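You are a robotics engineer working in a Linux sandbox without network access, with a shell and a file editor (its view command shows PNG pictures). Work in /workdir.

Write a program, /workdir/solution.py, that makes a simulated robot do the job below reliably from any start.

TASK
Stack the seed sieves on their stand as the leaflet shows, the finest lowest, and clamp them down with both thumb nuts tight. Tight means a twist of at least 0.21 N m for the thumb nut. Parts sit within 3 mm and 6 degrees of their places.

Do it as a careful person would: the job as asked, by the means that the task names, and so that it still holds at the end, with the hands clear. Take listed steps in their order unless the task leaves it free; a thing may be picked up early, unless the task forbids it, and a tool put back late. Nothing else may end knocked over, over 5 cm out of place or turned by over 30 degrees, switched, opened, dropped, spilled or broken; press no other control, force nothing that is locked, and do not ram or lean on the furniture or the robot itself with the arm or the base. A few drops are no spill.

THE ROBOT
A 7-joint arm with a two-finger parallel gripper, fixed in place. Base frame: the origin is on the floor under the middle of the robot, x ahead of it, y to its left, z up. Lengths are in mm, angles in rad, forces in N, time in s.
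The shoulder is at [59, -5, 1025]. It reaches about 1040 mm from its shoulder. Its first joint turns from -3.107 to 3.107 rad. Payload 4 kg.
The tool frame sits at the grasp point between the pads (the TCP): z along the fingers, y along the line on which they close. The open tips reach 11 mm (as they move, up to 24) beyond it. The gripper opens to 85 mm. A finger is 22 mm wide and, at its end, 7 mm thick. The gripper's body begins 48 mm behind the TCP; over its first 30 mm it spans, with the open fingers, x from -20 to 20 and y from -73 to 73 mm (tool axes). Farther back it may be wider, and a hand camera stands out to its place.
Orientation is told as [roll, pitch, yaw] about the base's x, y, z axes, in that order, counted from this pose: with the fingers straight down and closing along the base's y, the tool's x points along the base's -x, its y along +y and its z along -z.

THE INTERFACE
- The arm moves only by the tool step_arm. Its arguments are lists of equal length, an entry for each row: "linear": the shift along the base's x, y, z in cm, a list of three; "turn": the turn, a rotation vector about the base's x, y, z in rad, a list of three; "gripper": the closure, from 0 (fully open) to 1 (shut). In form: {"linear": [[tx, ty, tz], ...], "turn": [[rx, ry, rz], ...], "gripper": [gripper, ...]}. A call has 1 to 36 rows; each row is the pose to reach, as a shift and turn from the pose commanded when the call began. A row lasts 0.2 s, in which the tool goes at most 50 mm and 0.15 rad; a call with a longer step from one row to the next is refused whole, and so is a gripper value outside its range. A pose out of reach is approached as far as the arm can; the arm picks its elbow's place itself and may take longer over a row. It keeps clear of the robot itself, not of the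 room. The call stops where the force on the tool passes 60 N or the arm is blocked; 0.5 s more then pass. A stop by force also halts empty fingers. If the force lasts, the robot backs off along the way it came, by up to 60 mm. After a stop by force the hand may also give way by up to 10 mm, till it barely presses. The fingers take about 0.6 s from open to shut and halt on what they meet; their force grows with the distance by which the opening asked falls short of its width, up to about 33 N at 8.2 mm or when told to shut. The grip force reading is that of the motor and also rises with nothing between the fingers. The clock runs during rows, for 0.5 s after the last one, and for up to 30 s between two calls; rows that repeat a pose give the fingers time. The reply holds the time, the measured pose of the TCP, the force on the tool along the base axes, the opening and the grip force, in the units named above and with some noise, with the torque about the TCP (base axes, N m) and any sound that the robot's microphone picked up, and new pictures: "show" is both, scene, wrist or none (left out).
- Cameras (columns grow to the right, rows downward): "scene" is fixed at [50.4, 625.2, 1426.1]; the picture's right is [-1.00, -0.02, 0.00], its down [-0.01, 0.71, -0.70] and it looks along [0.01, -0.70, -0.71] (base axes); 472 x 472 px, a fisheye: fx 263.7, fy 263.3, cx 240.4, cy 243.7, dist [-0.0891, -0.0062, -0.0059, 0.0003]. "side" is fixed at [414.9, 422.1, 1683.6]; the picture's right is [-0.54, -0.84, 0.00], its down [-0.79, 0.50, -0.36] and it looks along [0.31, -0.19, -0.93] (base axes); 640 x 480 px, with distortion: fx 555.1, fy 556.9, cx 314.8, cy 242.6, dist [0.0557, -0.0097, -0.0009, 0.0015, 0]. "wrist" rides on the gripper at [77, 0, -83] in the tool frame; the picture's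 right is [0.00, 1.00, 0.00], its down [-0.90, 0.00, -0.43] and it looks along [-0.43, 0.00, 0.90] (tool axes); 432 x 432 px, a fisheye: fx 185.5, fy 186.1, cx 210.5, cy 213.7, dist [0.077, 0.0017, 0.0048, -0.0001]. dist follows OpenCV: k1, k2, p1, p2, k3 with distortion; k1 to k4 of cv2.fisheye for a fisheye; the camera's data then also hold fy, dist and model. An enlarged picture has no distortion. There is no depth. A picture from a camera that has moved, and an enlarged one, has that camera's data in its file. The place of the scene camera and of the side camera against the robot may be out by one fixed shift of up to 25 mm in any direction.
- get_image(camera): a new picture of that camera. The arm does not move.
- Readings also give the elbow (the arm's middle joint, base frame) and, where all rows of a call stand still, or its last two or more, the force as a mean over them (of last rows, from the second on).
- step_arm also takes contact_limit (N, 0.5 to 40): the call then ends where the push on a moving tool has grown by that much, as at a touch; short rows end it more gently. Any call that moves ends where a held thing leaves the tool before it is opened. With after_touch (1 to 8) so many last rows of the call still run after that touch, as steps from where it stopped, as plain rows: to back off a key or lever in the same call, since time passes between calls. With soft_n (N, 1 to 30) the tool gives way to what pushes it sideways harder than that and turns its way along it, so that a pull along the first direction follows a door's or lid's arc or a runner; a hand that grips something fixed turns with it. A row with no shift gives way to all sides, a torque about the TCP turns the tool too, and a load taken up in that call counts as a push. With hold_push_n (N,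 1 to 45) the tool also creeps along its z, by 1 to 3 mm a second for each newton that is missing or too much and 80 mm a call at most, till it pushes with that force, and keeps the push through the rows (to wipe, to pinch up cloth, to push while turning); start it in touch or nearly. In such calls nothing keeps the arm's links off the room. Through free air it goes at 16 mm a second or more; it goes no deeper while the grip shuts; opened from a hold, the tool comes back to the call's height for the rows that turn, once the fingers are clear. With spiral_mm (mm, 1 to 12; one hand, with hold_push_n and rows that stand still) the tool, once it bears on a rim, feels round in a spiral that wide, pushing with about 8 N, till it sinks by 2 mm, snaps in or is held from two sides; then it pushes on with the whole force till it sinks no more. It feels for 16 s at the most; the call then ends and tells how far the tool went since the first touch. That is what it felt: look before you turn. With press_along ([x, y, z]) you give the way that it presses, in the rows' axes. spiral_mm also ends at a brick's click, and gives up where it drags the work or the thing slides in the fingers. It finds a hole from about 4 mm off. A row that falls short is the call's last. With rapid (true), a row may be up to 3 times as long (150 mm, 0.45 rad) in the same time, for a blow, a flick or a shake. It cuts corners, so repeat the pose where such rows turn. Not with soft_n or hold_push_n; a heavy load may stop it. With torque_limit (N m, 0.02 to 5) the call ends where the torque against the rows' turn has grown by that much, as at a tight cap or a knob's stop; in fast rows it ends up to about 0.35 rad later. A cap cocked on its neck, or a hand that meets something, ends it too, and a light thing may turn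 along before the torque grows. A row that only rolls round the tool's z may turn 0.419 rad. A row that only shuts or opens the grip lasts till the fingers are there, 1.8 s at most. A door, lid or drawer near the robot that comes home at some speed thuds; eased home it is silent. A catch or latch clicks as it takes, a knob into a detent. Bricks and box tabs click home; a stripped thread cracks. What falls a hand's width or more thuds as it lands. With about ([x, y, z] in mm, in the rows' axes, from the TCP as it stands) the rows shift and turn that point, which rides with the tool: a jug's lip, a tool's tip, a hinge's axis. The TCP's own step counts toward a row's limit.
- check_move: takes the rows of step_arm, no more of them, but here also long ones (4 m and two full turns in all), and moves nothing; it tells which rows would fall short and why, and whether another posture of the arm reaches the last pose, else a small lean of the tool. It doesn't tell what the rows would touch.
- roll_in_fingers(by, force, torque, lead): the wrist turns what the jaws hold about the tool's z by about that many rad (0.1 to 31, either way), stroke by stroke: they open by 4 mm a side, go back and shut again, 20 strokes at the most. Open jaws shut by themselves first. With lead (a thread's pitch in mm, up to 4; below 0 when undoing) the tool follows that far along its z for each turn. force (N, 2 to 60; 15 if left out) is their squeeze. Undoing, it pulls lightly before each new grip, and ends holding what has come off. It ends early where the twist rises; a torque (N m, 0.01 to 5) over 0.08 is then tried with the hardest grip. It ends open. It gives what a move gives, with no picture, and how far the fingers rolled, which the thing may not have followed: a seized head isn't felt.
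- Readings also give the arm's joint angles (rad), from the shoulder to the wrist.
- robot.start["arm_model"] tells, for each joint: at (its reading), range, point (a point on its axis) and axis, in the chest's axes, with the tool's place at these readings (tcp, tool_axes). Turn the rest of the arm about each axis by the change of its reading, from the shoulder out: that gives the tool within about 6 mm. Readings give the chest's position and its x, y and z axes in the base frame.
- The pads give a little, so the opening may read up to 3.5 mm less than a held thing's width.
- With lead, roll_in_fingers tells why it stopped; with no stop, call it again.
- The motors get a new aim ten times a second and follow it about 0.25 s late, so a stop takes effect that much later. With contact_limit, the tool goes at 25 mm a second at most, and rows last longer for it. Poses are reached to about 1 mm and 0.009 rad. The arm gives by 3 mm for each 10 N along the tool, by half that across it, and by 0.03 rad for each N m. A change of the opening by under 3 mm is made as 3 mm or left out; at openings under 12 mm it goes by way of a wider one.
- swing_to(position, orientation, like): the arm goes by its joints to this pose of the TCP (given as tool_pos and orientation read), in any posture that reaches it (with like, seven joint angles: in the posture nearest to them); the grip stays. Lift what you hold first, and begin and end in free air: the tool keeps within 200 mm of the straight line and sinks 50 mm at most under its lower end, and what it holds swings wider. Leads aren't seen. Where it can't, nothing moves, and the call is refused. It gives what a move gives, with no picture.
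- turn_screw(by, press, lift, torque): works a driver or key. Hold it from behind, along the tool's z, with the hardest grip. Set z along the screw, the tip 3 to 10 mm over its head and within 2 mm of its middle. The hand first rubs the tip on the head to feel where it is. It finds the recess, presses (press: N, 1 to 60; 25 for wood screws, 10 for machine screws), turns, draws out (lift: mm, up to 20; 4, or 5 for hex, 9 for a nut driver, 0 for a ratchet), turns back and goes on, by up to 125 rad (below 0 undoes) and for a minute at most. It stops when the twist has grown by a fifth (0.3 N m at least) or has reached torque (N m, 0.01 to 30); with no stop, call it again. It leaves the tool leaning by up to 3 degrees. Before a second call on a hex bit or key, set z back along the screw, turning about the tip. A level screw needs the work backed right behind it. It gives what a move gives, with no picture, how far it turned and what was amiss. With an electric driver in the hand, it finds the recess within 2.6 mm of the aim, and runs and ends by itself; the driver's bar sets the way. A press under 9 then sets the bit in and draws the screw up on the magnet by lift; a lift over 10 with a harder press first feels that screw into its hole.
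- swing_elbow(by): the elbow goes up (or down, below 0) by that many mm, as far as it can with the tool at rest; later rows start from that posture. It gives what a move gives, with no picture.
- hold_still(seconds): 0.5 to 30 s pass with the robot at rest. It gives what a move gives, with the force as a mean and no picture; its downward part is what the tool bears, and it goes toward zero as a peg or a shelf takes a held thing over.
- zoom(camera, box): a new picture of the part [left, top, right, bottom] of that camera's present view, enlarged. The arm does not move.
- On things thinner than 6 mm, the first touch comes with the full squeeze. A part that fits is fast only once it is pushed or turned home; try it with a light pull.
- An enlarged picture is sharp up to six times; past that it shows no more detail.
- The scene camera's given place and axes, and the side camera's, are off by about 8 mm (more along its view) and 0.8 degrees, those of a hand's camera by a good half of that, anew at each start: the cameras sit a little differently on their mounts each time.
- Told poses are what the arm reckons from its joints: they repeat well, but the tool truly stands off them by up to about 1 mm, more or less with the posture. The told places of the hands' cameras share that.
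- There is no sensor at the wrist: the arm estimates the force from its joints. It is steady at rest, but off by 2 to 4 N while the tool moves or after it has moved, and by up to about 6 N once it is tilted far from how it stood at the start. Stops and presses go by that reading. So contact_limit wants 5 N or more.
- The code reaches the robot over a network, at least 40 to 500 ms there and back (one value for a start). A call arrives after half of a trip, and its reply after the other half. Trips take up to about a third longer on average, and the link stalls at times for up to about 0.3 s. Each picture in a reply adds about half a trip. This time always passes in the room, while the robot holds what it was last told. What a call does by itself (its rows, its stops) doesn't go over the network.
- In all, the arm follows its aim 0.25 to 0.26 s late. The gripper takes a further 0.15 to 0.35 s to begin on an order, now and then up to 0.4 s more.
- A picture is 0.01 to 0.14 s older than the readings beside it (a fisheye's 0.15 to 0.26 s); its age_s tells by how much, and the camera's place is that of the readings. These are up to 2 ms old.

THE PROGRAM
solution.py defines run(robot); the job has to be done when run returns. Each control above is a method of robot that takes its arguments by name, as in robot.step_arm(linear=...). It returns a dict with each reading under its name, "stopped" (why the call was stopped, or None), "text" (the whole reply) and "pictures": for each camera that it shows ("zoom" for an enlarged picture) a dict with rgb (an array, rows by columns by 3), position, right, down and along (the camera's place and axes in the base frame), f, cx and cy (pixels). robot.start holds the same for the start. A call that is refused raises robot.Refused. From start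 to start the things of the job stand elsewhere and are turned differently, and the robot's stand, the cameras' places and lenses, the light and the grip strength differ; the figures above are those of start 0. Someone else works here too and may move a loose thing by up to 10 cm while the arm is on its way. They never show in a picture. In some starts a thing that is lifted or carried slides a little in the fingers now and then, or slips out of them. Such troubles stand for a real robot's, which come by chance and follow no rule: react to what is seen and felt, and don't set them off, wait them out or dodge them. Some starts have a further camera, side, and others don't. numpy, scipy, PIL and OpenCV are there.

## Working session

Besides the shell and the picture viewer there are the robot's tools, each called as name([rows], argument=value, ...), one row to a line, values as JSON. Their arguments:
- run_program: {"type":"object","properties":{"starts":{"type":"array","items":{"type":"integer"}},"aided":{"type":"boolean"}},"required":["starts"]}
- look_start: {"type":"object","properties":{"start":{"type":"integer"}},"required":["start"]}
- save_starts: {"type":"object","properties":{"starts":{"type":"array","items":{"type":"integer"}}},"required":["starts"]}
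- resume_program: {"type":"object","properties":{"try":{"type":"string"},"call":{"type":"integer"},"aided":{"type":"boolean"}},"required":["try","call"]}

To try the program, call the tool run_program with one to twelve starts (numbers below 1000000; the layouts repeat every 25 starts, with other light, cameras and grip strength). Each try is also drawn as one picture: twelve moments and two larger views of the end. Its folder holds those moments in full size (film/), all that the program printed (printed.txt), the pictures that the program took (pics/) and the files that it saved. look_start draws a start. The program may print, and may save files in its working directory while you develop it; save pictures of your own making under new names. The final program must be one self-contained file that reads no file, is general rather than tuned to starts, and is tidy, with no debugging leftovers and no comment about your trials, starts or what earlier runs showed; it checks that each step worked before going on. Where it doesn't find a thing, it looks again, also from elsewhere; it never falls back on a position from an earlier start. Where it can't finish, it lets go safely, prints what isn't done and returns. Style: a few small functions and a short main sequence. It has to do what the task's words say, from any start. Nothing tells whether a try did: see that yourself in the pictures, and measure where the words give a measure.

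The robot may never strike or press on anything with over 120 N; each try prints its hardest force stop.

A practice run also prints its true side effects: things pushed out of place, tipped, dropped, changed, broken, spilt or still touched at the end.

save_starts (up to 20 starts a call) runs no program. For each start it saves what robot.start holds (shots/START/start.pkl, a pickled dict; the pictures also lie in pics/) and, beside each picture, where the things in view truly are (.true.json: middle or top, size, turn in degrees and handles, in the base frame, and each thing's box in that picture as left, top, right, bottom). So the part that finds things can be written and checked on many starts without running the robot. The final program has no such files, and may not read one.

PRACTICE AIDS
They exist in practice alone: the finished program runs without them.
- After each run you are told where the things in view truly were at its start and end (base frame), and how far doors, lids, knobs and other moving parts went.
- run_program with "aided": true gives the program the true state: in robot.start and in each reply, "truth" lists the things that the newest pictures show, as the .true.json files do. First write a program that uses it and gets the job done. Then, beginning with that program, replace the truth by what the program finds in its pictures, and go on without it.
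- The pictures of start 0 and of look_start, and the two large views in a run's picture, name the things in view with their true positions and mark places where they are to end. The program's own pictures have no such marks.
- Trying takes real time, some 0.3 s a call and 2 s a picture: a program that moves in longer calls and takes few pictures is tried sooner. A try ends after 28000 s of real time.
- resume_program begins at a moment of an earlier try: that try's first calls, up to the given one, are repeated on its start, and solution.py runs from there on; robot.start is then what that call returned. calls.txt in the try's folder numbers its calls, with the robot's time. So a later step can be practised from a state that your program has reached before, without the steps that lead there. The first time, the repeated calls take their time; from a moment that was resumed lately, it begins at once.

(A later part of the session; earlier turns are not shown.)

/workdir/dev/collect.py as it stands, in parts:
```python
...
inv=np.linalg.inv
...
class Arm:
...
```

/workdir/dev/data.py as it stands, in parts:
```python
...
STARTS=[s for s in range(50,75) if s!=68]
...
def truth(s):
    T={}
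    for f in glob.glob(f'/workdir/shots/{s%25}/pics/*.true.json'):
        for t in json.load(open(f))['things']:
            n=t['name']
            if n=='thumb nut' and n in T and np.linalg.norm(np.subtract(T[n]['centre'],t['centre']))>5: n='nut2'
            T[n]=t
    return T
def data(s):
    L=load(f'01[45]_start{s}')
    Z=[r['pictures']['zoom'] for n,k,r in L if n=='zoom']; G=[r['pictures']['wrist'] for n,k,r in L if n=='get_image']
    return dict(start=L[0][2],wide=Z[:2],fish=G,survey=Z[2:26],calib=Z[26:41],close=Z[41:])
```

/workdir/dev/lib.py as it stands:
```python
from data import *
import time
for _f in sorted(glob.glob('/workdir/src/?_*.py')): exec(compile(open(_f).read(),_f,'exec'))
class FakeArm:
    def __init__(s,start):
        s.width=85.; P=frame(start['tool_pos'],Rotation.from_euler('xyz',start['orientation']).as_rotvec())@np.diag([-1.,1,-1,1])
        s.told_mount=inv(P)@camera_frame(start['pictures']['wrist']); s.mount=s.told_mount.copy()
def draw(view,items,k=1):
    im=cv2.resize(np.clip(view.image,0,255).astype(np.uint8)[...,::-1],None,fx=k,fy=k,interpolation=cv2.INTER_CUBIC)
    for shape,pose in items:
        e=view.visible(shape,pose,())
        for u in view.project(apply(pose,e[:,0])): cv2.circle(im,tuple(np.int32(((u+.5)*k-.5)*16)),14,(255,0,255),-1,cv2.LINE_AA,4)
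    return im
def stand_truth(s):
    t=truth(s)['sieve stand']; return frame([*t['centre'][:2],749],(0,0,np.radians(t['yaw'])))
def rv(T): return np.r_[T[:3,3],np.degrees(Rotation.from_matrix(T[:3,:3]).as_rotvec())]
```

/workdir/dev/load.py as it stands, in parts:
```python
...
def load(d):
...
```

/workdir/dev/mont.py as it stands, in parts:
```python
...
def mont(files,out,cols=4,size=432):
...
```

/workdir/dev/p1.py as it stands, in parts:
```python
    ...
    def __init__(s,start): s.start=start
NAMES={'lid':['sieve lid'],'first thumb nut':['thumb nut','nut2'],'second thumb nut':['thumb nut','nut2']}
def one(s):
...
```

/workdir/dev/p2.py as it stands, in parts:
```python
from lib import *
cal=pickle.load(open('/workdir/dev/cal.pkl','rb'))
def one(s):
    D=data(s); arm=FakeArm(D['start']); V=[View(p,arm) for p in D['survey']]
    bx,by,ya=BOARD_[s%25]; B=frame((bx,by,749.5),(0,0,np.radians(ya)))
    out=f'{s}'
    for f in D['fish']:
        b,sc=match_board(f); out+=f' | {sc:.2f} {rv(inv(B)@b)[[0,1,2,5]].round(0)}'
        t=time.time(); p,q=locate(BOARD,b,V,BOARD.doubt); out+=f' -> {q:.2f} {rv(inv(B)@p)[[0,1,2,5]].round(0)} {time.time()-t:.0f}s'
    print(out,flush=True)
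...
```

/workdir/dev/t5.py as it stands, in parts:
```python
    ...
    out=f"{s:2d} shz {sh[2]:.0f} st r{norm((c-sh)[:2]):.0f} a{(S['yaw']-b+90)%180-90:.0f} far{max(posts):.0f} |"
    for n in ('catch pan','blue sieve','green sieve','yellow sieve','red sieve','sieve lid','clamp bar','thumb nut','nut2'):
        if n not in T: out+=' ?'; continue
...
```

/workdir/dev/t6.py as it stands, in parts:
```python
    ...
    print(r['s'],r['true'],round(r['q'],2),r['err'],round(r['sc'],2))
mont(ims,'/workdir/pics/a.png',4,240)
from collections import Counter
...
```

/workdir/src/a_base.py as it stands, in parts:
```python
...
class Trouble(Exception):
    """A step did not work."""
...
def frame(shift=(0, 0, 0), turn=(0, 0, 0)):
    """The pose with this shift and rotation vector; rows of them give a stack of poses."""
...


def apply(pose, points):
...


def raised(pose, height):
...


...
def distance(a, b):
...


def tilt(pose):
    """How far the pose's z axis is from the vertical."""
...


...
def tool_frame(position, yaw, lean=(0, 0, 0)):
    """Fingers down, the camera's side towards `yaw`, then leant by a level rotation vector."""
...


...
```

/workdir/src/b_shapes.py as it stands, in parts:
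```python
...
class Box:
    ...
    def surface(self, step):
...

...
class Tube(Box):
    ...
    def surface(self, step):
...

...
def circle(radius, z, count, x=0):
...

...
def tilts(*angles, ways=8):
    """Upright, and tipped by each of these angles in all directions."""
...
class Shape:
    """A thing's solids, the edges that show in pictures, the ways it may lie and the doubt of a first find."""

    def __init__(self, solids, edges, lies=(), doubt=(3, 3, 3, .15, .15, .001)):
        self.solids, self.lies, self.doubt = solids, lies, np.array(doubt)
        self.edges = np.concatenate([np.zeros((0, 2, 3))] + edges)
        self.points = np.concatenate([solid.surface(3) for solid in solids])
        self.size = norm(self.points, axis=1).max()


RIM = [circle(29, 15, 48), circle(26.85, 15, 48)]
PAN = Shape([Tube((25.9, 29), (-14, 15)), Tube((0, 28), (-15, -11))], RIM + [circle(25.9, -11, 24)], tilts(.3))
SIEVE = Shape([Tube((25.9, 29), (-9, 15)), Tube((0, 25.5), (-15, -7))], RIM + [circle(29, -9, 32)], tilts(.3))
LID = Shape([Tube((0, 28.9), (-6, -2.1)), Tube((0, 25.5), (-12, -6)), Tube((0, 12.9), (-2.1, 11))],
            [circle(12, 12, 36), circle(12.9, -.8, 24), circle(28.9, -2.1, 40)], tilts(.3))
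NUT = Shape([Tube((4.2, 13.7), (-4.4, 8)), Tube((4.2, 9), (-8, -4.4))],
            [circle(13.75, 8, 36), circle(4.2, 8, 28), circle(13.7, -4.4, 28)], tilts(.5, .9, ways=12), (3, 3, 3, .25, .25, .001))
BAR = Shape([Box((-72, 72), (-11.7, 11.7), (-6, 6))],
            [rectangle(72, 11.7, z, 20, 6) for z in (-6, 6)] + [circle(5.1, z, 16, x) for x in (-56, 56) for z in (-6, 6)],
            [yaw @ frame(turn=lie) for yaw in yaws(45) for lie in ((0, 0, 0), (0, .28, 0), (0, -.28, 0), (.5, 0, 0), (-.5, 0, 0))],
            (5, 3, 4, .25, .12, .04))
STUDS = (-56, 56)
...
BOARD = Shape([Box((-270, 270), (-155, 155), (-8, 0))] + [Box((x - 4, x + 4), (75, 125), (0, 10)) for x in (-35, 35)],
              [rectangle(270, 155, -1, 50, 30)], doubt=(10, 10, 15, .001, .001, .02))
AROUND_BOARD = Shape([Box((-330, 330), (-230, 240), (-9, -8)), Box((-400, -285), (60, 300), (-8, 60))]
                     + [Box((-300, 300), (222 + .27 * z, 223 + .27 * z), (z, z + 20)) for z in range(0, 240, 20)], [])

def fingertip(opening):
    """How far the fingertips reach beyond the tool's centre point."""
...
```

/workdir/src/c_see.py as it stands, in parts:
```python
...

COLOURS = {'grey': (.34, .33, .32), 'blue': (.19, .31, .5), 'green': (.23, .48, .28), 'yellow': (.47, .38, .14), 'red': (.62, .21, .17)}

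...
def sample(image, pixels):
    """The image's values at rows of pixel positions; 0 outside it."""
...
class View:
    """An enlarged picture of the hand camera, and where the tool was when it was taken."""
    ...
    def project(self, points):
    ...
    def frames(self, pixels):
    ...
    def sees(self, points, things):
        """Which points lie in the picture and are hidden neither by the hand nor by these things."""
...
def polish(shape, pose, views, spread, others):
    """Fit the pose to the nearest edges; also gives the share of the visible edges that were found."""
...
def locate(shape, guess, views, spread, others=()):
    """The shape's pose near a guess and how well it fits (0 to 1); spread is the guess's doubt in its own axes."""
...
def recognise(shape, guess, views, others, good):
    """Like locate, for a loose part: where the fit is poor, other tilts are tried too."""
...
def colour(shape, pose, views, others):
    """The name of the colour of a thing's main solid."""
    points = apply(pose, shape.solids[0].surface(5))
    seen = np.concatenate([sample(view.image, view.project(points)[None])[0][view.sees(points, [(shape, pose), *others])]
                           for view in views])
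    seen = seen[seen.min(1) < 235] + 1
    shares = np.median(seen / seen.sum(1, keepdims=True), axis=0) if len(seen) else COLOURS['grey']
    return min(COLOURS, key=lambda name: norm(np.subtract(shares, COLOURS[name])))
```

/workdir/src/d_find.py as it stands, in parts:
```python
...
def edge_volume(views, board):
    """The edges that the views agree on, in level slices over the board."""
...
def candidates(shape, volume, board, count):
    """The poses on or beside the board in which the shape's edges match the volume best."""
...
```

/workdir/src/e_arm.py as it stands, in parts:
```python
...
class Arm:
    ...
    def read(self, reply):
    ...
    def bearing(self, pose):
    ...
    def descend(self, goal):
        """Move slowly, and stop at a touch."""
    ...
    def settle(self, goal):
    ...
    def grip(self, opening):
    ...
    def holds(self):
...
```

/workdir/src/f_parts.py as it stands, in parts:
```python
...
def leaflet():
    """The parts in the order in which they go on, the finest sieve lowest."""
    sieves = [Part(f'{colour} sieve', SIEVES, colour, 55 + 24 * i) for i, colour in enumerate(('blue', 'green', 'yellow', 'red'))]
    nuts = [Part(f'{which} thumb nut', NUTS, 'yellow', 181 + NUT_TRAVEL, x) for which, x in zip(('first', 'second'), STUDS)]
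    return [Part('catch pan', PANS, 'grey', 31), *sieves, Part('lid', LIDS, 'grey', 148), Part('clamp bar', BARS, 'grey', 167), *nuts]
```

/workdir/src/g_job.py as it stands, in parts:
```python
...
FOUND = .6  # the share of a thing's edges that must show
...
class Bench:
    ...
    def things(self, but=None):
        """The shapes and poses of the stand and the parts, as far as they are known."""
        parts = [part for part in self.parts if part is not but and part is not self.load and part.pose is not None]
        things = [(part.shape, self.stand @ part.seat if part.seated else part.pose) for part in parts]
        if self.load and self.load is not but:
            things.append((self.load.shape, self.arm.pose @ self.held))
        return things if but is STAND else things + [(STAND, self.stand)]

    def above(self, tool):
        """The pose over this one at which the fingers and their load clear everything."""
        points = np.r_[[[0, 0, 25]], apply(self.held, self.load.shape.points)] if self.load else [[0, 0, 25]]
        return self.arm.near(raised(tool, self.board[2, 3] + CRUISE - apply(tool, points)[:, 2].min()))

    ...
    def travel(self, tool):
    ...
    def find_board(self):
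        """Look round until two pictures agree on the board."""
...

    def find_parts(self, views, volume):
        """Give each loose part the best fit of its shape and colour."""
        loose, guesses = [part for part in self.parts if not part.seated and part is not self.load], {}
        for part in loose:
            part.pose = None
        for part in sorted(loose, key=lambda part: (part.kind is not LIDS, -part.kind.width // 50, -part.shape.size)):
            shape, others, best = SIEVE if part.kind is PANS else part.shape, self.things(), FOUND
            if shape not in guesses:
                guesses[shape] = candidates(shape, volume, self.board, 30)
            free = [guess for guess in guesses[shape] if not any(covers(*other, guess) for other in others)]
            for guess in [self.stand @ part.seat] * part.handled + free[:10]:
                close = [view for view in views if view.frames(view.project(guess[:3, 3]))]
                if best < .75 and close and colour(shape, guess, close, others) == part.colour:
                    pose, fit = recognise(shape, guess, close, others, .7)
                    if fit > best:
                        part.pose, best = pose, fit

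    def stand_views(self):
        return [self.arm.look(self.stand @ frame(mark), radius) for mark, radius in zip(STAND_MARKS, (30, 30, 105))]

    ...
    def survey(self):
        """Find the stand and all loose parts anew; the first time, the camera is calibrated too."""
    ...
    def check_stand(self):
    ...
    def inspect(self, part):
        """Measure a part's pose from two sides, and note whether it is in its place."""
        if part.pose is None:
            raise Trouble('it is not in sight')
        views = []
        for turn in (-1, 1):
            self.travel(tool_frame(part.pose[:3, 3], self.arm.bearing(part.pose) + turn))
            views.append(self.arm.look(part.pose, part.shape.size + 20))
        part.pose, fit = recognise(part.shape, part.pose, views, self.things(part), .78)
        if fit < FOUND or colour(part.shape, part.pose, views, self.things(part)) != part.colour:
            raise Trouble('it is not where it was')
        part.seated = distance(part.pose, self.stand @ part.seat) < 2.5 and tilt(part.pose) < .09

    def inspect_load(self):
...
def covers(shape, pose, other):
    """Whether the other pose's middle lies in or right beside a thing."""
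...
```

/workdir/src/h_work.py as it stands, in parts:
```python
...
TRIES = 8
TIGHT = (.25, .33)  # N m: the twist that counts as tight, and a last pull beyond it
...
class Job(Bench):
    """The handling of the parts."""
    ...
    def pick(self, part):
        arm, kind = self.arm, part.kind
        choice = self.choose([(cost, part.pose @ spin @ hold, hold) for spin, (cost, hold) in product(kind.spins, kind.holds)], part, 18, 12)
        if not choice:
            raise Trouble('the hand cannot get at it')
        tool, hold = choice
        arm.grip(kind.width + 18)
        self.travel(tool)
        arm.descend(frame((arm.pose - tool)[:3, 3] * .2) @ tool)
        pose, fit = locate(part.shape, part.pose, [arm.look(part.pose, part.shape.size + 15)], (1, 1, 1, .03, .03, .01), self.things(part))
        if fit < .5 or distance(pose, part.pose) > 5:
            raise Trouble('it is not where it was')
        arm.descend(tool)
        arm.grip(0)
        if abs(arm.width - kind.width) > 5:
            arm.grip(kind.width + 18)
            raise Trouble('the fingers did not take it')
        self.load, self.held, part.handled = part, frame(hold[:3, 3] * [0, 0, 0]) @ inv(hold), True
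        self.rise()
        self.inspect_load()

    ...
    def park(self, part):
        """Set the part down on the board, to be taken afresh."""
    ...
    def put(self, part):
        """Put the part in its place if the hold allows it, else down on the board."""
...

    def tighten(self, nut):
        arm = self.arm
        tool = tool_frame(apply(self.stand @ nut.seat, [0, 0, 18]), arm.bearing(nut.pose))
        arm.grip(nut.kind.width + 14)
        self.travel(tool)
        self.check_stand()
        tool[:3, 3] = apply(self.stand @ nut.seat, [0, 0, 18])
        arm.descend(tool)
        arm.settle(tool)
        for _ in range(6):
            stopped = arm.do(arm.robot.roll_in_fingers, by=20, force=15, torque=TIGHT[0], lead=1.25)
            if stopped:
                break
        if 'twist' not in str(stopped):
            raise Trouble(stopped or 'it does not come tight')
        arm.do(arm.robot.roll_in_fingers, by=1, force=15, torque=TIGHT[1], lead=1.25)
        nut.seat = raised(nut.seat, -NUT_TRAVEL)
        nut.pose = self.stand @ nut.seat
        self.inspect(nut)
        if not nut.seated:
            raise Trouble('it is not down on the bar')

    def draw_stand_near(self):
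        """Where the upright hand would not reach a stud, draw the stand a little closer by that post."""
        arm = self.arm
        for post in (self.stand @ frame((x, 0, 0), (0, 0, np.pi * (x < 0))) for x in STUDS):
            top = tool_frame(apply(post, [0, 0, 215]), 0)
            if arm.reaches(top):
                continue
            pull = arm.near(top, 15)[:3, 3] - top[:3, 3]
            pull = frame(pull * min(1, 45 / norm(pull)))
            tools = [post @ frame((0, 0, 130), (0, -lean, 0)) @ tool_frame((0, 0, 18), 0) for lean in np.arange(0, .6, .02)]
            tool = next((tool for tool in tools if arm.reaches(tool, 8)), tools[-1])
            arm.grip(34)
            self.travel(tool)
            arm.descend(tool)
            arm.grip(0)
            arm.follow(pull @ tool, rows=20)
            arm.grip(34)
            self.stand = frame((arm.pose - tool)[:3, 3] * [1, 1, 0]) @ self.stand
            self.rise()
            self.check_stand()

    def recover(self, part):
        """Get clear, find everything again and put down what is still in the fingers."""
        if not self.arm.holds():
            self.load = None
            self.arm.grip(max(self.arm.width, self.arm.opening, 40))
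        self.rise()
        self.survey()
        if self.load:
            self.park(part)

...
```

```bash
cd /workdir/dev; sed -i 's/\[rectangle(270, 155, -1, 50, 30)\]/[rectangle(270, 155, 0, 50, 30)]/' ../src/b_shapes.py; export OMP_NUM_THREADS=1 OPENBLAS_NUM_THREADS=1; timeout 560 python p2.py
```

```text
51 | 0.78 [-3.  1. 10.  0.] -> 0.92 [-1. -0.  8. -0.] 1s | 0.80 [-3. -3. 16. -0.] -> 0.92 [-1. -0.  8. -0.] 1s
50 | 0.64 [ 2.  3. -5.  0.] -> 0.93 [-0.  0. -8.  0.] 1s | 0.69 [ 0.  3. -6.  0.] -> 0.93 [-0.  0. -8.  0.] 1s
53 | 0.85 [-5.  5.  4. -0.] -> 0.54 [-2.  3.  2. -0.] 1s | 0.82 [-6.  3.  5. -1.] -> 0.53 [-2.  3.  2. -0.] 1s
52 | 0.92 [ 2.  3. -4. -0.] -> 0.69 [ 2.  1. -3.  0.] 1s | 0.85 [ 2.  4. -2. -0.] -> 0.70 [ 2.  1. -3.  0.] 1s
55 | 0.71 [-5. -1.  4.  0.] -> 0.66 [-3. -2.  2.  0.] 1s | 0.66 [-7. -0.  1.  1.] -> 0.65 [-3. -2.  2.  0.] 1s
54 | 0.84 [3. 3. 6. 0.] -> 0.51 [2. 2. 4. 0.] 1s | 0.78 [1. 4. 6. 1.] -> 0.52 [2. 2. 4. 0.] 1s
56 | 0.86 [-2. -9. -3.  0.] -> 0.69 [-4. -9. -2.  0.] 1s | 0.84 [-3. -8. -4.  0.] -> 0.69 [-4. -9. -2.  0.] 1s
57 | 0.79 [ 2.  7. -1. -1.] -> 0.62 [ 2.  4. -3. -1.] 1s | 0.79 [ 0.  6.  1. -1.] -> 0.62 [ 2.  4. -3. -1.] 1s
59 | 0.48 [ 7.  4.  8. -0.] -> 0.60 [ 8.  4.  6. -0.] 1s | 0.44 [ 6.  4.  9. -0.] -> 0.60 [ 8.  4.  6. -0.] 1s
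58 | 0.76 [4. 7. 7. 0.] -> 0.51 [4. 4. 3. 0.] 1s | 0.73 [-0.  8.  6.  0.] -> 0.50 [4. 4. 3. 0.] 1s
60 | 0.68 [-4.  4. -0. -0.] -> 0.64 [-4. -4. -9. -0.] 1s | 0.71 [-7.  2. -2. -0.] -> 0.64 [-4. -4. -9. -0.] 1s
61 | 0.82 [-7.  1.  9. -0.] -> 0.62 [-4.  3.  5. -0.] 1s | 0.74 [-9.  2.  7.  0.] -> 0.62 [-4.  3.  5. -0.] 1s
62 | 0.82 [-1. -0.  9. -0.] -> 0.69 [-3. -0. 10. -0.] 1s | 0.85 [-2.  0. 10. -0.] -> 0.69 [-3. -0. 10. -0.] 1s
63 | 0.67 [ 3. -3. -6.  0.] -> 0.80 [-2. -3. -6.  1.] 1s | 0.75 [ 1. -0. -3.  0.] -> 0.80 [-2. -3. -6.  1.] 1s
64 | 0.83 [ 2.  3. -5. -0.] -> 0.89 [ -1.  -1. -10.  -0.] 1s | 0.85 [-0.  3. -7. -0.] -> 0.89 [ -1.  -1. -10.  -0.] 1s
65 | 0.62 [ 0.  4. -1.  0.] -> 0.85 [-1.  1. -3.  0.] 1s | 0.69 [-2.  5. -1.  0.] -> 0.84 [-1.  1. -3.  0.] 1s
66 | 0.51 [-3.  5. 12. -2.] -> 0.55 [-3.  1.  4.  0.] 1s | 0.76 [-6.  5.  6.  0.] -> 0.55 [-3.  1.  4.  0.] 1s
67 | 0.92 [-5. -2. -6.  0.] -> 0.74 [-4. -3. -6.  0.] 1s | 0.87 [-6.  1. -6.  0.] -> 0.74 [-4. -3. -6.  0.] 1s
69 | 0.72 [ 4. -3. 13.  0.] -> 0.71 [ 1. -1. 13.  0.] 1s | 0.69 [ 1. -3. 14.  0.] -> 0.71 [ 1. -1. 13.  0.] 1s
70 | 0.72 [-0.  1. -8. -0.] -> 0.59 [-1. -2. -9. -0.] 1s | 0.70 [-3. -1. -5. -0.] -> 0.59 [-1. -2. -9. -0.] 1s
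71 | 0.86 [ 0. -5.  4.  0.] -> 0.67 [ 1. -7.  6.  0.] 1s | 0.89 [-1. -6.  4.  0.] -> 0.67 [ 1. -7.  6.  0.] 1s
72 | 0.66 [-3.  3. -4. -1.] -> 0.91 [ 0.  2. -6. -0.] 1s | 0.66 [-5.  5. -5. -1.] -> 0.91 [ 0.  2. -6. -0.] 1s
74 | 0.59 [ 9.  5. 24. -1.] -> 0.43 [ 3.  2.  6. -0.] 1s | 0.44 [ 5. -1. 26.  1.] -> 0.44 [ 3.  2.  6. -0.] 1s
73 | 0.83 [-4.  1.  9. -0.] -> 0.59 [-3. -0.  6. -0.] 1s | 0.80 [-5.  0.  8.  0.] -> 0.59 [-3. -0.  6. -0.] 1s
```

```bash
cd /workdir/dev; export OMP_NUM_THREADS=1 OPENBLAS_NUM_THREADS=1; timeout 570 python p1.py
```

```text
51 t 12 25 st [-1. -0.  9.] -0.0 dz -0.9 | 1.4/0 0.6/0 1.5/0 0.4/0 1.9/1 1.0/1 1.2/4 0.7/2 1.1/2
50 t 12 25 st [-0.  0. -6.] 0.0 dz -1.1 | 1.2/0 0.9/0 1.1/4 1.2/0 1.2/0 1.0/1 1.1/2 1.5/1 1.0/0
52 t 12 25 st [ 3.  1. -3.] 0.6 dz -1.1 | 1.4/1 1.0/0 0.4/3 1.1/3 0.9/1 0.9/0 1.0/2 0.9/1 1.5/2
53 t 13 27 st [-2.  4.  3.] -1.7 dz -1.1 | 0.8/1 0.4/0 2.7/3 1.5/4 0.7/2 0.5/0 0.8/2 0.4/0 2.8/2
54 t 12 27 st [4. 0. 5.] 1.2 dz -1.0 | 1.9/1 1.5/1 1.6/2 2.1/3 2.0/1 1.9/1 1.3/-0 2.1/1 1.1/1
55 t 12 26 st [ 3. -3.  4.] -0.1 dz -1.5 | 1.2/0 1.1/0 1.1/1 2.2/3 0.9/1 0.8/0 1.3/3 1.3/1 1.1/1
57 t 12 24 st [-5.  2. -2.] 0.0 dz -1.2 | 0.9/2 1.4/3 1.0/4 1.5/0 0.5/2 0.9/0 1.0/3 1.4/1 0.8/1
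56 t 12 26 st [ -1. -10.   1.] 0.6 dz -1.2 | 0.4/1 0.6/0 0.1/0 1.3/3 0.2/0 0.6/1 0.8/-3 0.3/0 0.4/2
58 t 13 28 st [5. 4. 3.] 0.6 dz -1.4 | 0.4/0 0.9/0 0.5/0 0.5/1 0.6/1 0.9/0 1.2/1 0.6/1 1.4/2
59 t 13 30 st [-3.  8.  7.] -0.7 dz -0.8 | 0.9/1 0.9/0 0.8/2 1.6/3 0.7/1 1.2/1 0.8/1 1.1/1 0.8/2
60 t 12 25 st [-5. -3. -4.] -1.1 dz -1.2 | 0.8/1 1.5/0 1.7/3 1.3/3 1.5/3 1.3/0 0.8/1 1.5/0 second thumb nut MISSING
61 t 13 26 st [-5.  3.  7.] -1.3 dz -1.1 | 1.8/0 0.9/0 0.9/2 1.6/0 1.8/0 1.4/0 1.1/2 0.8/1 1.8/-0
62 t 12 30 st [-1. -2. 10.] -0.8 dz -1.0 | 1.2/1 1.4/0 0.8/-0 0.3/3 0.3/0 0.7/1 0.5/1 1.4/1 1.2/1
63 t 13 28 st [-0. -3. -3.] 0.4 dz -1.5 | 1.4/0 1.6/0 2.0/0 1.6/0 1.8/0 1.1/1 1.2/-1 0.7/1 1.5/1
64 t 12 25 st [-1. -2. -8.] -0.2 dz -1.1 | 1.6/0 2.1/1 0.7/-0 1.8/4 1.4/0 1.9/0 1.4/-0 2.6/10 1.9/1
65 t 12 36 st [-2.  1. -2.] 0.2 dz -0.9 | 1.0/1 1.4/1 0.9/0 2.3/2 1.2/1 2.1/1 1.7/1 1.7/1 second thumb nut MISSING
66 t 12 24 st [-3.  0.  6.] -0.9 dz -1.0 | 1.3/1 1.3/1 1.0/-0 2.0/0 0.8/1 1.8/1 0.5/-2 1.1/1 2.1/0
67 t 11 23 st [-5. -4. -4.] 0.6 dz -1.5 | 0.9/1 1.5/0 1.0/3 0.7/3 0.6/0 1.1/1 0.6/1 0.5/1 1.8/1
69 t 11 23 st [ 2. -1. 13.] 0.7 dz -1.2 | 0.9/1 0.9/0 1.3/0 1.0/0 1.0/0 0.7/1 0.5/1 1.3/1 0.7/0
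70 t 11 24 st [ 2. -1. -6.] -0.2 dz -1.3 | 1.0/1 1.5/0 1.2/0 1.2/0 1.3/3 1.1/1 0.7/2 1.3/0 0.7/1
71 t 11 24 st [-0. -7.  8.] 0.6 dz -1.7 | 1.3/1 1.1/0 1.6/-0 1.6/3 2.1/3 1.1/1 1.7/-2 1.2/2 0.9/1
73 t 11 23 st [-3. -0.  7.] -0.8 dz -1.6 | 1.9/1 2.6/0 1.4/0 2.1/3 1.5/1 2.2/1 2.1/-0 1.6/0 2.6/1
72 t 12 66 st [-2.  0. -5.] -0.2 dz -1.5 | 2.9/1 2.1/2 3.0/-1 4.5/5 3.9/3 2.2/1 2.5/1 3.2/3 2.2/3
74 t 12 38 st [-2. -4.  7.] 0.6 dz -1.0 | 1.2/1 1.7/0 1.5/3 1.6/0 0.9/1 1.4/0 1.0/3 1.7/1 0.8/2
```

```bash
cd /workdir/dev; cat > p3.py <<'E'
from lib import *
cal=pickle.load(open('cal.pkl','rb')); P=pickle.load(open('p1.pkl','rb'))
class R:
    def __init__(s,start): s.start=start
ims=[]
for s in (60,65,74):
    D=data(s); arm=Arm(R(D['start'])); arm.width=85; V=[View(p,arm) for p in D['survey']]; T=truth(s); arm.mount,S=cal[s]
    B,_,poses=P[s]; vol=edge_volume(V,B)
    t=max((T['thumb nut'],T['nut2']),key=lambda t:t['tilt']); print(s,t['centre'],t['tilt'],apply(inv(B),t['centre']))
    others=[(p.shape,q) for p,q in zip(leaflet(),poses) if q is not None and norm(q[:3,3]-t['centre'])>10]+[(STAND,S)]
    C=candidates(NUT,vol,B,60); free=[g for g in C if not any(covers(*o,g) for o in others)]
    for i,g in enumerate(free):
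        if norm(g[:3,3]-t['centre'])<25:
            close=[v for v in V if v.frames(v.project(g[:3,3]))]
            p,q=recognise(NUT,g,close,others,.7)
            print('  rank',i,[k for k,c in enumerate(C) if c is g],g[:3,3]-t['centre'],np.degrees(tilt(g)),colour(NUT,g,close,others),'->',round(q,2),p[:3,3]-t['centre'],np.degrees(tilt(p)),colour(NUT,p,close,others))
    c=np.array(t['centre'])
    for v in [v for v in V if v.frames(v.project(c))][:6]:
        ims.append(cv2.getRectSubPix(draw(v,[],3),(200,200),tuple(v.project(c)*3)))
    while len(ims)%6: ims.append(ims[-1]*0)
mont(ims,'/workdir/pics/a.png',6,200)
s=72; T=truth(s); print([ (q[:3,3]-T[n]['centre']).round(1) for q,n in zip(P[s][2],['catch pan','blue sieve','green sieve','yellow sieve','red sieve','sieve lid','clamp bar'])], rv(inv(stand_truth(s))@cal[s][1]))
E
export OMP_NUM_THREADS=1 OPENBLAS_NUM_THREADS=1; timeout 570 python p3.py
```

```text
60 [579.0, 418.0, 754.0] 30 [-277.55 -109.21    4.61]
  rank 0 [0] [-0.79  1.45 -1.28] 28.64788975654117 yellow -> 0.84 [-0.84  1.04 -0.69] 30.176442080071546 yellow
65 [453.0, -538.0, 755.0] 48 [-148.79  161.07    5.6 ]
  rank 0 [1] [ 0.1  -0.51 -2.3 ] 28.64788975654117 yellow -> 0.54 [ 2.77  0.46 -9.16] 18.024164652701742 yellow
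74 [475.0, 508.0, 755.0] 54 [-267.81 -163.11    4.76]
  rank 1 [6] [-3.88 -6.82 -1.43] 28.64788975654117 yellow -> 0.74 [-0.33 -0.13 -0.66] 56.11471562348797 yellow
[array([-1. , -1.6, -2.3]), array([ 0.5, -1.2, -1.6]), array([-2.2, -0.5, -2. ]), array([-0.1, -2.1, -3.9]), array([-0.7, -2.7, -2.8]), array([ 1. , -1.9,  0.4]), array([-0.7, -0.3, -2.4])] [ 0.    1.29 -0.05  0.    0.    0.17]
```

View /workdir/pics/a.png

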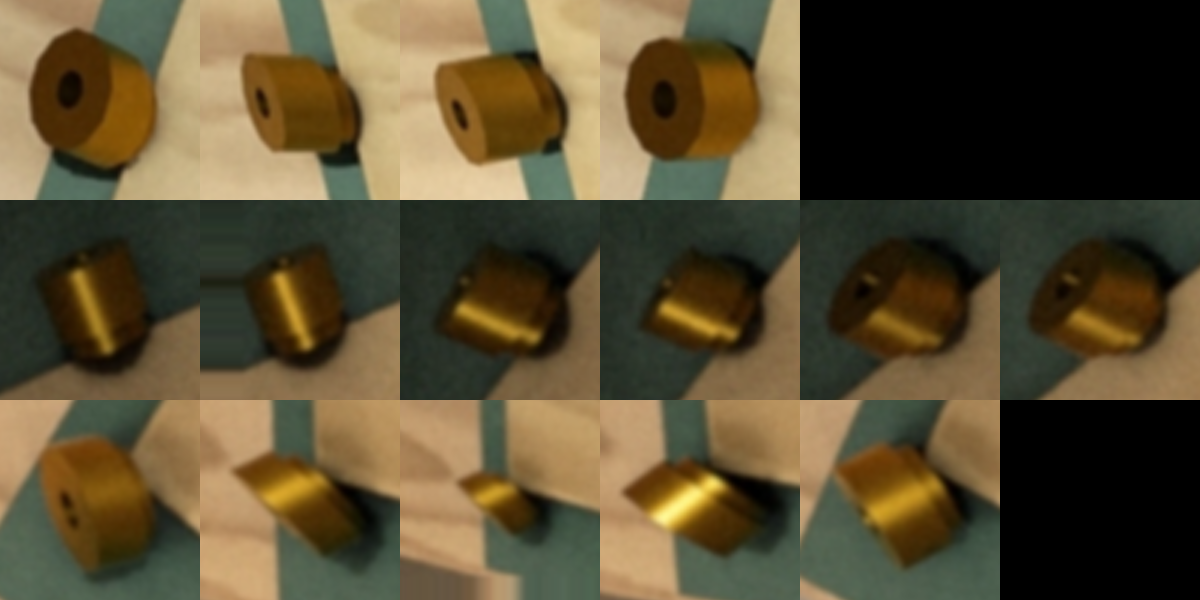

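```bash
cd /workdir/dev; cat > p3.py <<'E'
from lib import *
cal=pickle.load(open('cal.pkl','rb')); P=pickle.load(open('p1.pkl','rb'))
class R:
    def __init__(s,start): s.start=start
ims=[]
for s,f in ((60,min),(65,max)):
    D=data(s); arm=Arm(R(D['start'])); arm.width=85; V=[View(p,arm) for p in D['survey']]; T=truth(s); arm.mount,S=cal[s]
    B,_,poses=P[s]; vol=edge_volume(V,B)
    t=f((T['thumb nut'],T['nut2']),key=lambda t:t['tilt']); print(s,t['centre'],t['tilt'],apply(inv(B),t['centre']))
    others=[(p.shape,q) for p,q in zip(leaflet(),poses) if q is not None and norm(q[:3,3]-t['centre'])>10]+[(STAND,S)]
    C=candidates(NUT,vol,B,60); free=[g for g in C if not any(covers(*o,g) for o in others)]
    for i,g in enumerate(C):
        if norm(g[:3,3]-t['centre'])<25:
            close=[v for v in V if v.frames(v.project(g[:3,3]))]
            p,q=recognise(NUT,g,close,others,.7)
            print('  rank',i,any(c is g for c in free),g[:3,3]-t['centre'],np.degrees(tilt(g)),colour(NUT,g,close,others),'->',round(q,2),p[:3,3]-t['centre'],np.degrees(tilt(p)),colour(NUT,p,close,others))
    c=np.array(t['centre'])
    if s==65:
        g=frame(c)@frame(turn=-np.radians(48)*B[:3,0])
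        p,q=locate(NUT,g,close,(1,1,1,.1,.1,.001),others); print(q,p[:3,3]-c,np.degrees(tilt(p)))
        p,q=locate(NUT,g,close,NUT.doubt,others); print(q,p[:3,3]-c,np.degrees(tilt(p)))
    for v in [v for v in V if v.frames(v.project(c))][:6]:
        ims.append(cv2.getRectSubPix(draw(v,[(NUT,p)],3),(200,200),tuple(v.project(c)*3)))
    while len(ims)%6: ims.append(ims[-1]*0)
mont(ims,'/workdir/pics/a.png',6,200)
E
export OMP_NUM_THREADS=1 OPENBLAS_NUM_THREADS=1; timeout 570 python p3.py
```

```text
60 [759.0, 141.0, 757.0] 0 [-0.4  70.56  7.61]
  rank 1 True [-0.57  1.1   0.39] 0.0 yellow -> 0.94 [-0.58  0.71  0.53] 0.6247030247002893 yellow
65 [453.0, -538.0, 755.0] 48 [-148.79  161.07    5.6 ]
  rank 1 True [ 0.1  -0.51 -2.3 ] 28.64788975654117 yellow -> 0.54 [ 2.77  0.46 -9.16] 18.024164652701742 yellow
0.6198473282442748 [ 1.04  0.45 -0.92] 48.635398494252286
0.46808510638297873 [ 2.8   0.59 -8.79] 19.01527693697492
```

View /workdir/pics/a.png

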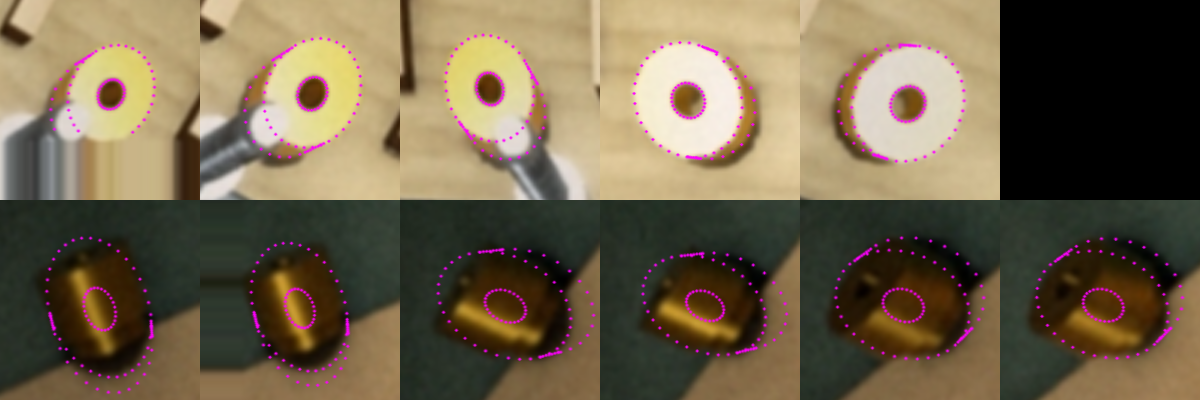

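```bash
cd /workdir/dev; cat > p4.py <<'E'
from lib import *
import lib
cal=pickle.load(open('cal.pkl','rb')); P=pickle.load(open('p1.pkl','rb'))
class R:
    def __init__(s,start): s.start=start
def shares(shape,pose,views,others):
    pts=shape.solids[0].surface(5); pts=apply(pose,pts[pts[:,2]<pts[:,2].max()-1])
    seen=np.concatenate([sample(v.image,v.project(pts)[None])[0][v.sees(pts,[(shape,pose),*others])] for v in views])
    seen=seen[seen.min(1)<235]+1
    return np.median(seen/seen.sum(1,keepdims=True),axis=0) if len(seen) else np.zeros(3)
def one(s):
    D=data(s); arm=Arm(R(D['start'])); arm.width=85; V=[View(p,arm) for p in D['survey']]; CL=[View(p,arm) for p in D['close']]; arm.mount,S=cal[s]
    B,_,poses=P[s]; out=[]
    for p,q in zip(leaflet(),poses):
        if q is None: continue
        cl=[v for v in CL if norm(v.project(q[:3,3])-216)<60][:1]
        out.append((p.name[-9:],shares(p.shape,q,[v for v in V if v.frames(v.project(q[:3,3]))],[(STAND,S)]),shares(p.shape,q,cl,[(STAND,S)]) if cl else None))
    return out
from multiprocessing import Pool
R_=sum(Pool(2).map(one,STARTS,1),[])
for n in dict.fromkeys(r[0] for r in R_):
    for k in (1,2):
        C=np.array([r[k] for r in R_ if r[0]==n and r[k] is not None]); names=[min(COLOURS,key=lambda m:norm(c-COLOURS[m])) for c in C]
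        print(n,k,C.mean(0),C.min(0),C.max(0),{m:names.count(m) for m in set(names)})
E
export OMP_NUM_THREADS=1 OPENBLAS_NUM_THREADS=1; timeout 570 python p4.py
cat > p5.py <<'E'
from lib import *
import lib
cal=pickle.load(open('cal.pkl','rb')); P=pickle.load(open('p1.pkl','rb'))
class R:
    def __init__(s,start): s.start=start
def mk(off,f0):
    def edge_field(image, faint=f0):
        x, y = (cv2.Sobel(np.log(image + off), -1, *order, scale=16) for order in ((1, 0), (0, 1)))
        field = np.dstack([(x * x - y * y).sum(-1), (2 * x * y).sum(-1)])
        return field / (np.hypot(field[..., :1], field[..., 1:]) + faint)
    return edge_field
s=65;D=data(s); T=truth(s); B,_,poses=P[s]; t=max((T['thumb nut'],T['nut2']),key=lambda t:t['tilt']); c=np.array(t['centre']); ims=[]
for off,f0 in ((25,60),(25,20),(25,8),(12,30)):
    lib.edge_field=mk(off,f0)
    arm=Arm(R(D['start'])); arm.width=85; V=[View(p,arm) for p in D['survey']]; CL=[View(p,arm) for p in D['close']]; arm.mount,S=cal[s]
    close=[v for v in V if v.frames(v.project(c))]; cl=[v for v in CL if norm(v.project(c)-216)<60][:1]
    g=frame(c)@frame(turn=-np.radians(48)*B[:3,0])
    for VS in (close,cl):
        p,q=polish(NUT,g,VS,NUT.doubt,()); o=f'{off} {f0} true {q:.2f} {p[:3,3]-c}'
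        p2,q=recognise(NUT,frame(c+[1,1,-2]),VS,(),.7); print(o,'found',round(q,2),p2[:3,3]-c,np.degrees(tilt(p2)))
    ims+=[cv2.getRectSubPix(draw(cl[0],[(NUT,p)],1),(240,240),tuple(cl[0].project(c))),cv2.getRectSubPix(np.uint8(norm(cl[0].field,axis=-1)*255)[...,None].repeat(3,2),(240,240),tuple(cl[0].project(c))),cv2.getRectSubPix(cv2.resize(np.uint8(norm(close[2].field,axis=-1)*255)[...,None].repeat(3,2),None,fx=3,fy=3),(240,240),tuple(close[2].project(c)*3))]
mont(ims,'/workdir/pics/a.png',6,200)
E
python p5.py
```

```text
catch pan 1 [0.36 0.34 0.31] [0.33 0.33 0.26] [0.4  0.35 0.33] {'grey': 24}
catch pan 2 [0.39 0.34 0.28] [0.37 0.33 0.26] [0.41 0.35 0.3 ] {'grey': 24}
lue sieve 1 [0.23 0.31 0.46] [0.2  0.3  0.43] [0.27 0.32 0.51] {'blue': 24}
lue sieve 2 [0.25 0.31 0.44] [0.21 0.3  0.37] [0.31 0.33 0.51] {'blue': 21, 'grey': 3}
een sieve 1 [0.26 0.49 0.26] [0.2  0.42 0.23] [0.31 0.56 0.32] {'green': 24}
een sieve 2 [0.27 0.44 0.28] [0.24 0.39 0.24] [0.31 0.49 0.33] {'green': 21, 'grey': 3}
low sieve 1 [0.49 0.37 0.14] [0.45 0.36 0.1 ] [0.53 0.38 0.19] {'yellow': 24}
low sieve 2 [0.47 0.37 0.15] [0.44 0.36 0.1 ] [0.52 0.38 0.19] {'yellow': 24}
red sieve 1 [0.61 0.22 0.17] [0.54 0.17 0.12] [0.71 0.27 0.19] {'red': 24}
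red sieve 2 [0.58 0.23 0.18] [0.52 0.19 0.14] [0.66 0.27 0.22] {'red': 24}
lid 1 [0.38 0.34 0.28] [0.34 0.34 0.24] [0.41 0.35 0.31] {'grey': 24}
lid 2 [0.4  0.35 0.26] [0.35 0.34 0.22] [0.44 0.35 0.31] {'yellow': 5, 'grey': 19}
clamp bar 1 [0.39 0.35 0.26] [0.25 0.34 0.22] [0.43 0.39 0.36] {'yellow': 9, 'grey': 15}
clamp bar 2 [0.36 0.33 0.27] [0. 0. 0.] [0.43 0.38 0.35] {'yellow': 1, 'grey': 23}
thumb nut 1 [0.53 0.36 0.11] [0.49 0.33 0.06] [0.59 0.39 0.15] {'yellow': 46}
thumb nut 2 [0.5  0.35 0.14] [0.41 0.33 0.06] [0.6  0.37 0.19] {'red': 1, 'yellow': 45}
25 60 true 0.62 [ 1.08  0.47 -0.98] found 0.55 [ 2.64  0.37 -8.57] 19.123802996392275
25 60 true 0.91 [ 0.23  0.01 -1.27] found 0.9 [ 0.36  0.   -0.75] 48.13784906478494
25 20 true 0.62 [ 1.08  0.43 -1.01] found 0.55 [ 2.18  0.48 -9.02] 16.06705212799548
25 20 true 0.89 [ 0.26  0.01 -1.17] found 0.91 [ 0.35 -0.01 -0.75] 48.11051541177461
25 8 true 0.63 [ 1.08  0.44 -1.01] found 0.56 [ 2.32  0.37 -9.02] 16.892037365355094
25 8 true 0.91 [ 0.27  0.01 -1.12] found 0.94 [ 0.38 -0.   -0.7 ] 48.07743011860701
12 30 true 0.63 [ 1.07  0.45 -0.97] found 0.55 [ 2.66  0.37 -8.62] 19.35547790832334
12 30 true 0.88 [ 0.26  0.   -1.16] found 0.9 [ 0.41 -0.   -0.55] 48.247823915074775
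```

View /workdir/pics/a.png

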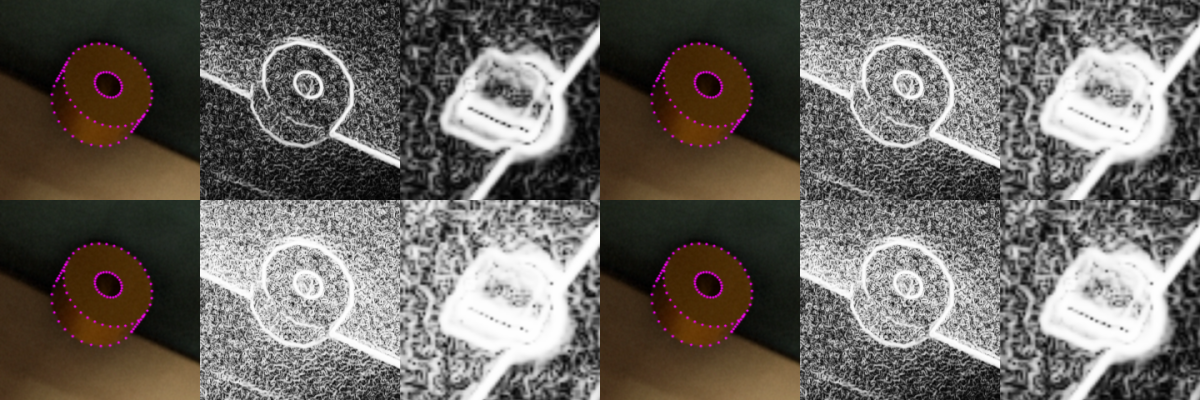

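```bash
cd /workdir/src; python - <<'E'
s=open('b_shapes.py').read()
s=s.replace('''    """A thing's solids, the edges that show in pictures, the ways it may lie and the doubt of a first find."""

    def __init__(self, solids, edges, lies=(), doubt=(3, 3, 3, .15, .15, .001)):
        self.solids, self.lies, self.doubt = solids, lies, np.array(doubt)
        self.edges = np.concatenate([np.zeros((0, 2, 3))] + edges)''','''    """A thing's solids, the edges that show, the ways it may lie, the doubt of a first find, and where its colour shows."""

    def __init__(self, solids, edges=(), lies=(), doubt=(3, 3, 3, .15, .15, .001), skin=()):
        self.solids, self.lies, self.doubt = solids, lies, np.array(doubt)
        self.edges, self.skin = (np.concatenate([np.zeros((0, 2, 3)), *lines]) for lines in (edges, skin))''')
s=s.replace('''RIM = [circle(29, 15, 48), circle(26.85, 15, 48)]
''','''RIM = [circle(29, 15, 48), circle(26.85, 15, 48)]
WALL = [circle(28, 15, 24), circle(25.5, 9, 24), circle(25.5, 2, 24)]
''')
s=s.replace("RIM + [circle(25.9, -11, 24)], tilts(.3))","RIM + [circle(25.9, -11, 24)], tilts(.3), skin=WALL)").replace("RIM + [circle(29, -9, 32)], tilts(.3))","RIM + [circle(29, -9, 32)], tilts(.3), skin=WALL)")
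s=s.replace("tilts(.5, .9, ways=12), (3, 3, 3, .25, .25, .001))","tilts(.5, .9, ways=12),\n            (3, 3, 3, .25, .25, .001), [circle(13.7, z, 24) for z in (0, 4)])")
s=s.replace("for z in range(0, 240, 20)], [])","for z in range(0, 240, 20)])")
open('b_shapes.py','w').write(s)
s=open('c_see.py').read()
s=s.replace('''    """The name of the colour of a thing's main solid."""
    points = apply(pose, shape.solids[0].surface(5))
''','''    """The name of a thing's colour; None for a shape whose colour tells nothing."""
    if not len(shape.skin):
        return None
    points = apply(pose, shape.skin[:, 0])
''').replace("'yellow': (.47, .38, .14)","'yellow': (.5, .37, .13)")
open('c_see.py','w').write(s)
E
cat > f_parts.py <<'E'
# ---------------------------------------------------------------- the parts

def spins(count):
    return [frame(turn=(0, 0, 2 * np.pi * i / count)) for i in range(count)]


class Kind:
    """How a part is handled.

    It is gripped across `width` at `height` over its middle, and looks alike in `turns` turns about its axis. It sinks by
    `entry` into its seat, and then stands `proud` of its place. Each hold is a cost and the tool's pose in the part's frame.
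    """

    def __init__(self, shape, width, height, entry, proud=0, turns=36, offsets=(0,), rolls=(0,)):
        self.shape, self.width, self.entry, self.proud, self.spins = shape, width, entry, proud, spins(turns)
        self.holds = [(np.abs([offset, rise, pitch, roll]) @ [.04, .6, 10, 15],
                       frame((offset, 0, height + rise), (0, pitch, 0)) @ frame(turn=(np.pi + roll, 0, 0)) @ frame((0, 0, 6 - fingertip(width))))
                      for offset, rise, pitch, roll in product(offsets, (0, 2), np.linspace(-.6, .6, 13), rolls)]


PANS = Kind(PAN, 58, 8, 7)
SIEVES = Kind(SIEVE, 58, 8, 6)
LIDS = Kind(LID, 26, 6.5, 6)
BARS = Kind(BAR, 24, 3, 24, turns=2, offsets=range(-45, 46, 15), rolls=np.linspace(-.6, .6, 9))
NUTS = Kind(NUT, 27.5, 1.6, 4.5, proud=7.5)


class Part:
    """A loose part, and its place in the stand's frame."""

    def __init__(self, name, kind, colour, height, x=0):
        self.name, self.kind, self.shape, self.colour = name, kind, kind.shape, colour
        self.place, self.pose = frame((x, 0, height)), None
        self.handled = self.done = False


def leaflet():
    """The parts in the order in which they go on, the finest sieve lowest."""
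    sieves = [Part(f'{colour} sieve', SIEVES, colour, 55 + 24 * i) for i, colour in enumerate(('blue', 'green', 'yellow', 'red'))]
    nuts = [Part(f'{which} thumb nut', NUTS, 'yellow', 181, x) for which, x in zip(('first', 'second'), STUDS)]
    return [Part('catch pan', PANS, 'grey', 31), *sieves, Part('lid', LIDS, None, 148), Part('clamp bar', BARS, None, 167), *nuts]


E
python - <<'E'
s=open('g_job.py').read()
s=s.replace("self.stand @ part.seat if part.seated else part.pose","self.stand @ part.place if part.done else part.pose")
i=s.index("    def find_parts"); j=s.index("    def stand_views")
s=s[:i]+'''    def find_parts(self, views, volume):
        """Give each loose part the best fit of its shape and colour; the lid goes first, as it resembles the pan."""
        loose, guesses = [part for part in self.parts if not part.done and part is not self.load], {}
        for part in loose:
            part.pose = None
        for part in sorted(loose, key=lambda part: part.kind is not LIDS):
            shape, others, best = SIEVE if part.kind is PANS else part.shape, self.things(), .45
            if shape not in guesses:
                guesses[shape] = candidates(shape, volume, self.board, 30)
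            free = [guess for guess in guesses[shape] if not any(covers(*other, guess) for other in others)]
            for guess in [self.target(part)] * part.handled + free[:10]:
                close = [view for view in views if view.frames(view.project(guess[:3, 3]))]
                if best < .75 and close and colour(shape, guess, close, others) == part.colour:
                    pose, fit = recognise(shape, guess, close, others, .7)
                    if fit > best:
                        part.pose, best = pose if fit > FOUND else guess, fit

'''+s[j:]
s=s.replace('''    def above(self, tool):''','''    def target(self, part):
        """Where a part is let go."""
        return raised(self.stand @ part.place, part.kind.proud)

    def above(self, tool):''')
s=s.replace('''"""Measure a part's pose from two sides, and note whether it is in its place."""''','''"""Measure a part's pose from two sides."""''')
s=s.replace('''        part.seated = distance(part.pose, self.stand @ part.seat) < 2.5 and tilt(part.pose) < .09
''','''
    def seated(self, part, proud=0):
        """Whether the part was last seen in its place, or at most so much over it."""
        x, y, z = (part.pose - self.stand @ part.place)[:3, 3]
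        return norm([x, y, z - np.clip(z, 0, proud)]) < 2.5 and tilt(part.pose) < .09
''')
open('g_job.py','w').write(s)
s=open('h_work.py').read()
s=s.replace("self.stand @ part.seat","self.target(part)").replace("frame(hold[:3, 3] * [0, 0, 0]) @ inv(hold)","inv(hold)")
i=s.index("    def tighten"); j=s.index("    def draw_stand_near")
s=s[:i]+'''    def tighten(self, nut):
        """Screw a nut down until the twist rises."""
        arm, height = self.arm, (nut.pose - self.stand @ nut.place)[2, 3] + 19
        arm.grip(nut.kind.width + 14)
        self.travel(tool_frame(nut.pose[:3, 3], arm.bearing(nut.pose)))
        self.check_stand()
        tool = tool_frame(apply(self.stand @ nut.place, [0, 0, height]), arm.bearing(nut.pose))
        arm.descend(tool)
        arm.settle(tool)
        for _ in range(6):
            stopped = arm.do(arm.robot.roll_in_fingers, by=20, force=15, torque=TIGHT[0], lead=1.25)
            if stopped:
                break
        if 'twist' not in str(stopped):
            raise Trouble(stopped or 'it does not come tight')
        arm.do(arm.robot.roll_in_fingers, by=1, force=15, torque=TIGHT[1], lead=1.25)
        nut.pose = self.stand @ nut.place

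'''+s[j:]
i=s.index("    def recover")
s=s[:i]+'''    def recover(self):
        """Get clear, find everything again and put down what is still in the fingers."""
        if not self.arm.holds():
            self.load = None
            self.arm.grip(max(self.arm.opening, 40))
        self.rise()
        self.survey()
        if self.load:
            self.park(self.load)

    def advance(self, part):
        """Look where a part is, and do the next thing that it needs."""
        self.inspect(part)
        if not self.seated(part, part.kind.proud):
            if part.kind is BARS and not part.handled:
                self.draw_stand_near()
            self.pick(part)
            self.put(part)
        else:
            if part.kind is NUTS:
                self.tighten(part)
                self.inspect(part)
            part.done = self.seated(part)

    def fit(self, part):
        """Bring a part to its place, starting afresh after any trouble."""
        lost = part.pose is None
        for _ in range(TRIES):
            try:
                if lost:
                    self.recover()
                lost = False
                self.advance(part)
            except Trouble as why:
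                print(f'{part.name}: {why}')
                lost = True
            if part.done:
                return
        raise Trouble(f'the {part.name} did not get to its place')


def run(robot):
    job = Job(Arm(robot))
    try:
        job.find_board()
        for part in job.parts:
            job.fit(part)
        print('The sieves are stacked and both thumb nuts are tight.')
    except Trouble as why:
        print(f'Stopped: {why}. Not done:', ', '.join(part.name for part in job.parts if not part.done))
'''
open('h_work.py','w').write(s)
E
cd ../dev; export OMP_NUM_THREADS=1 OPENBLAS_NUM_THREADS=1; timeout 570 python p1.py | grep -c MISSING; python p1.py 60 65
```

```text
1
60 t 11 23 st [-5. -3. -4.] -1.1 dz -1.2 | 0.8/1 1.5/0 1.7/3 1.3/3 1.5/3 1.3/0 0.8/1 1.5/0 323.7/41
65 t 11 30 st [-2.  1. -2.] 0.2 dz -0.9 | 1.0/1 1.4/1 0.9/0 2.3/2 1.2/1 2.1/1 1.7/1 1.7/1 2.4/-19
```

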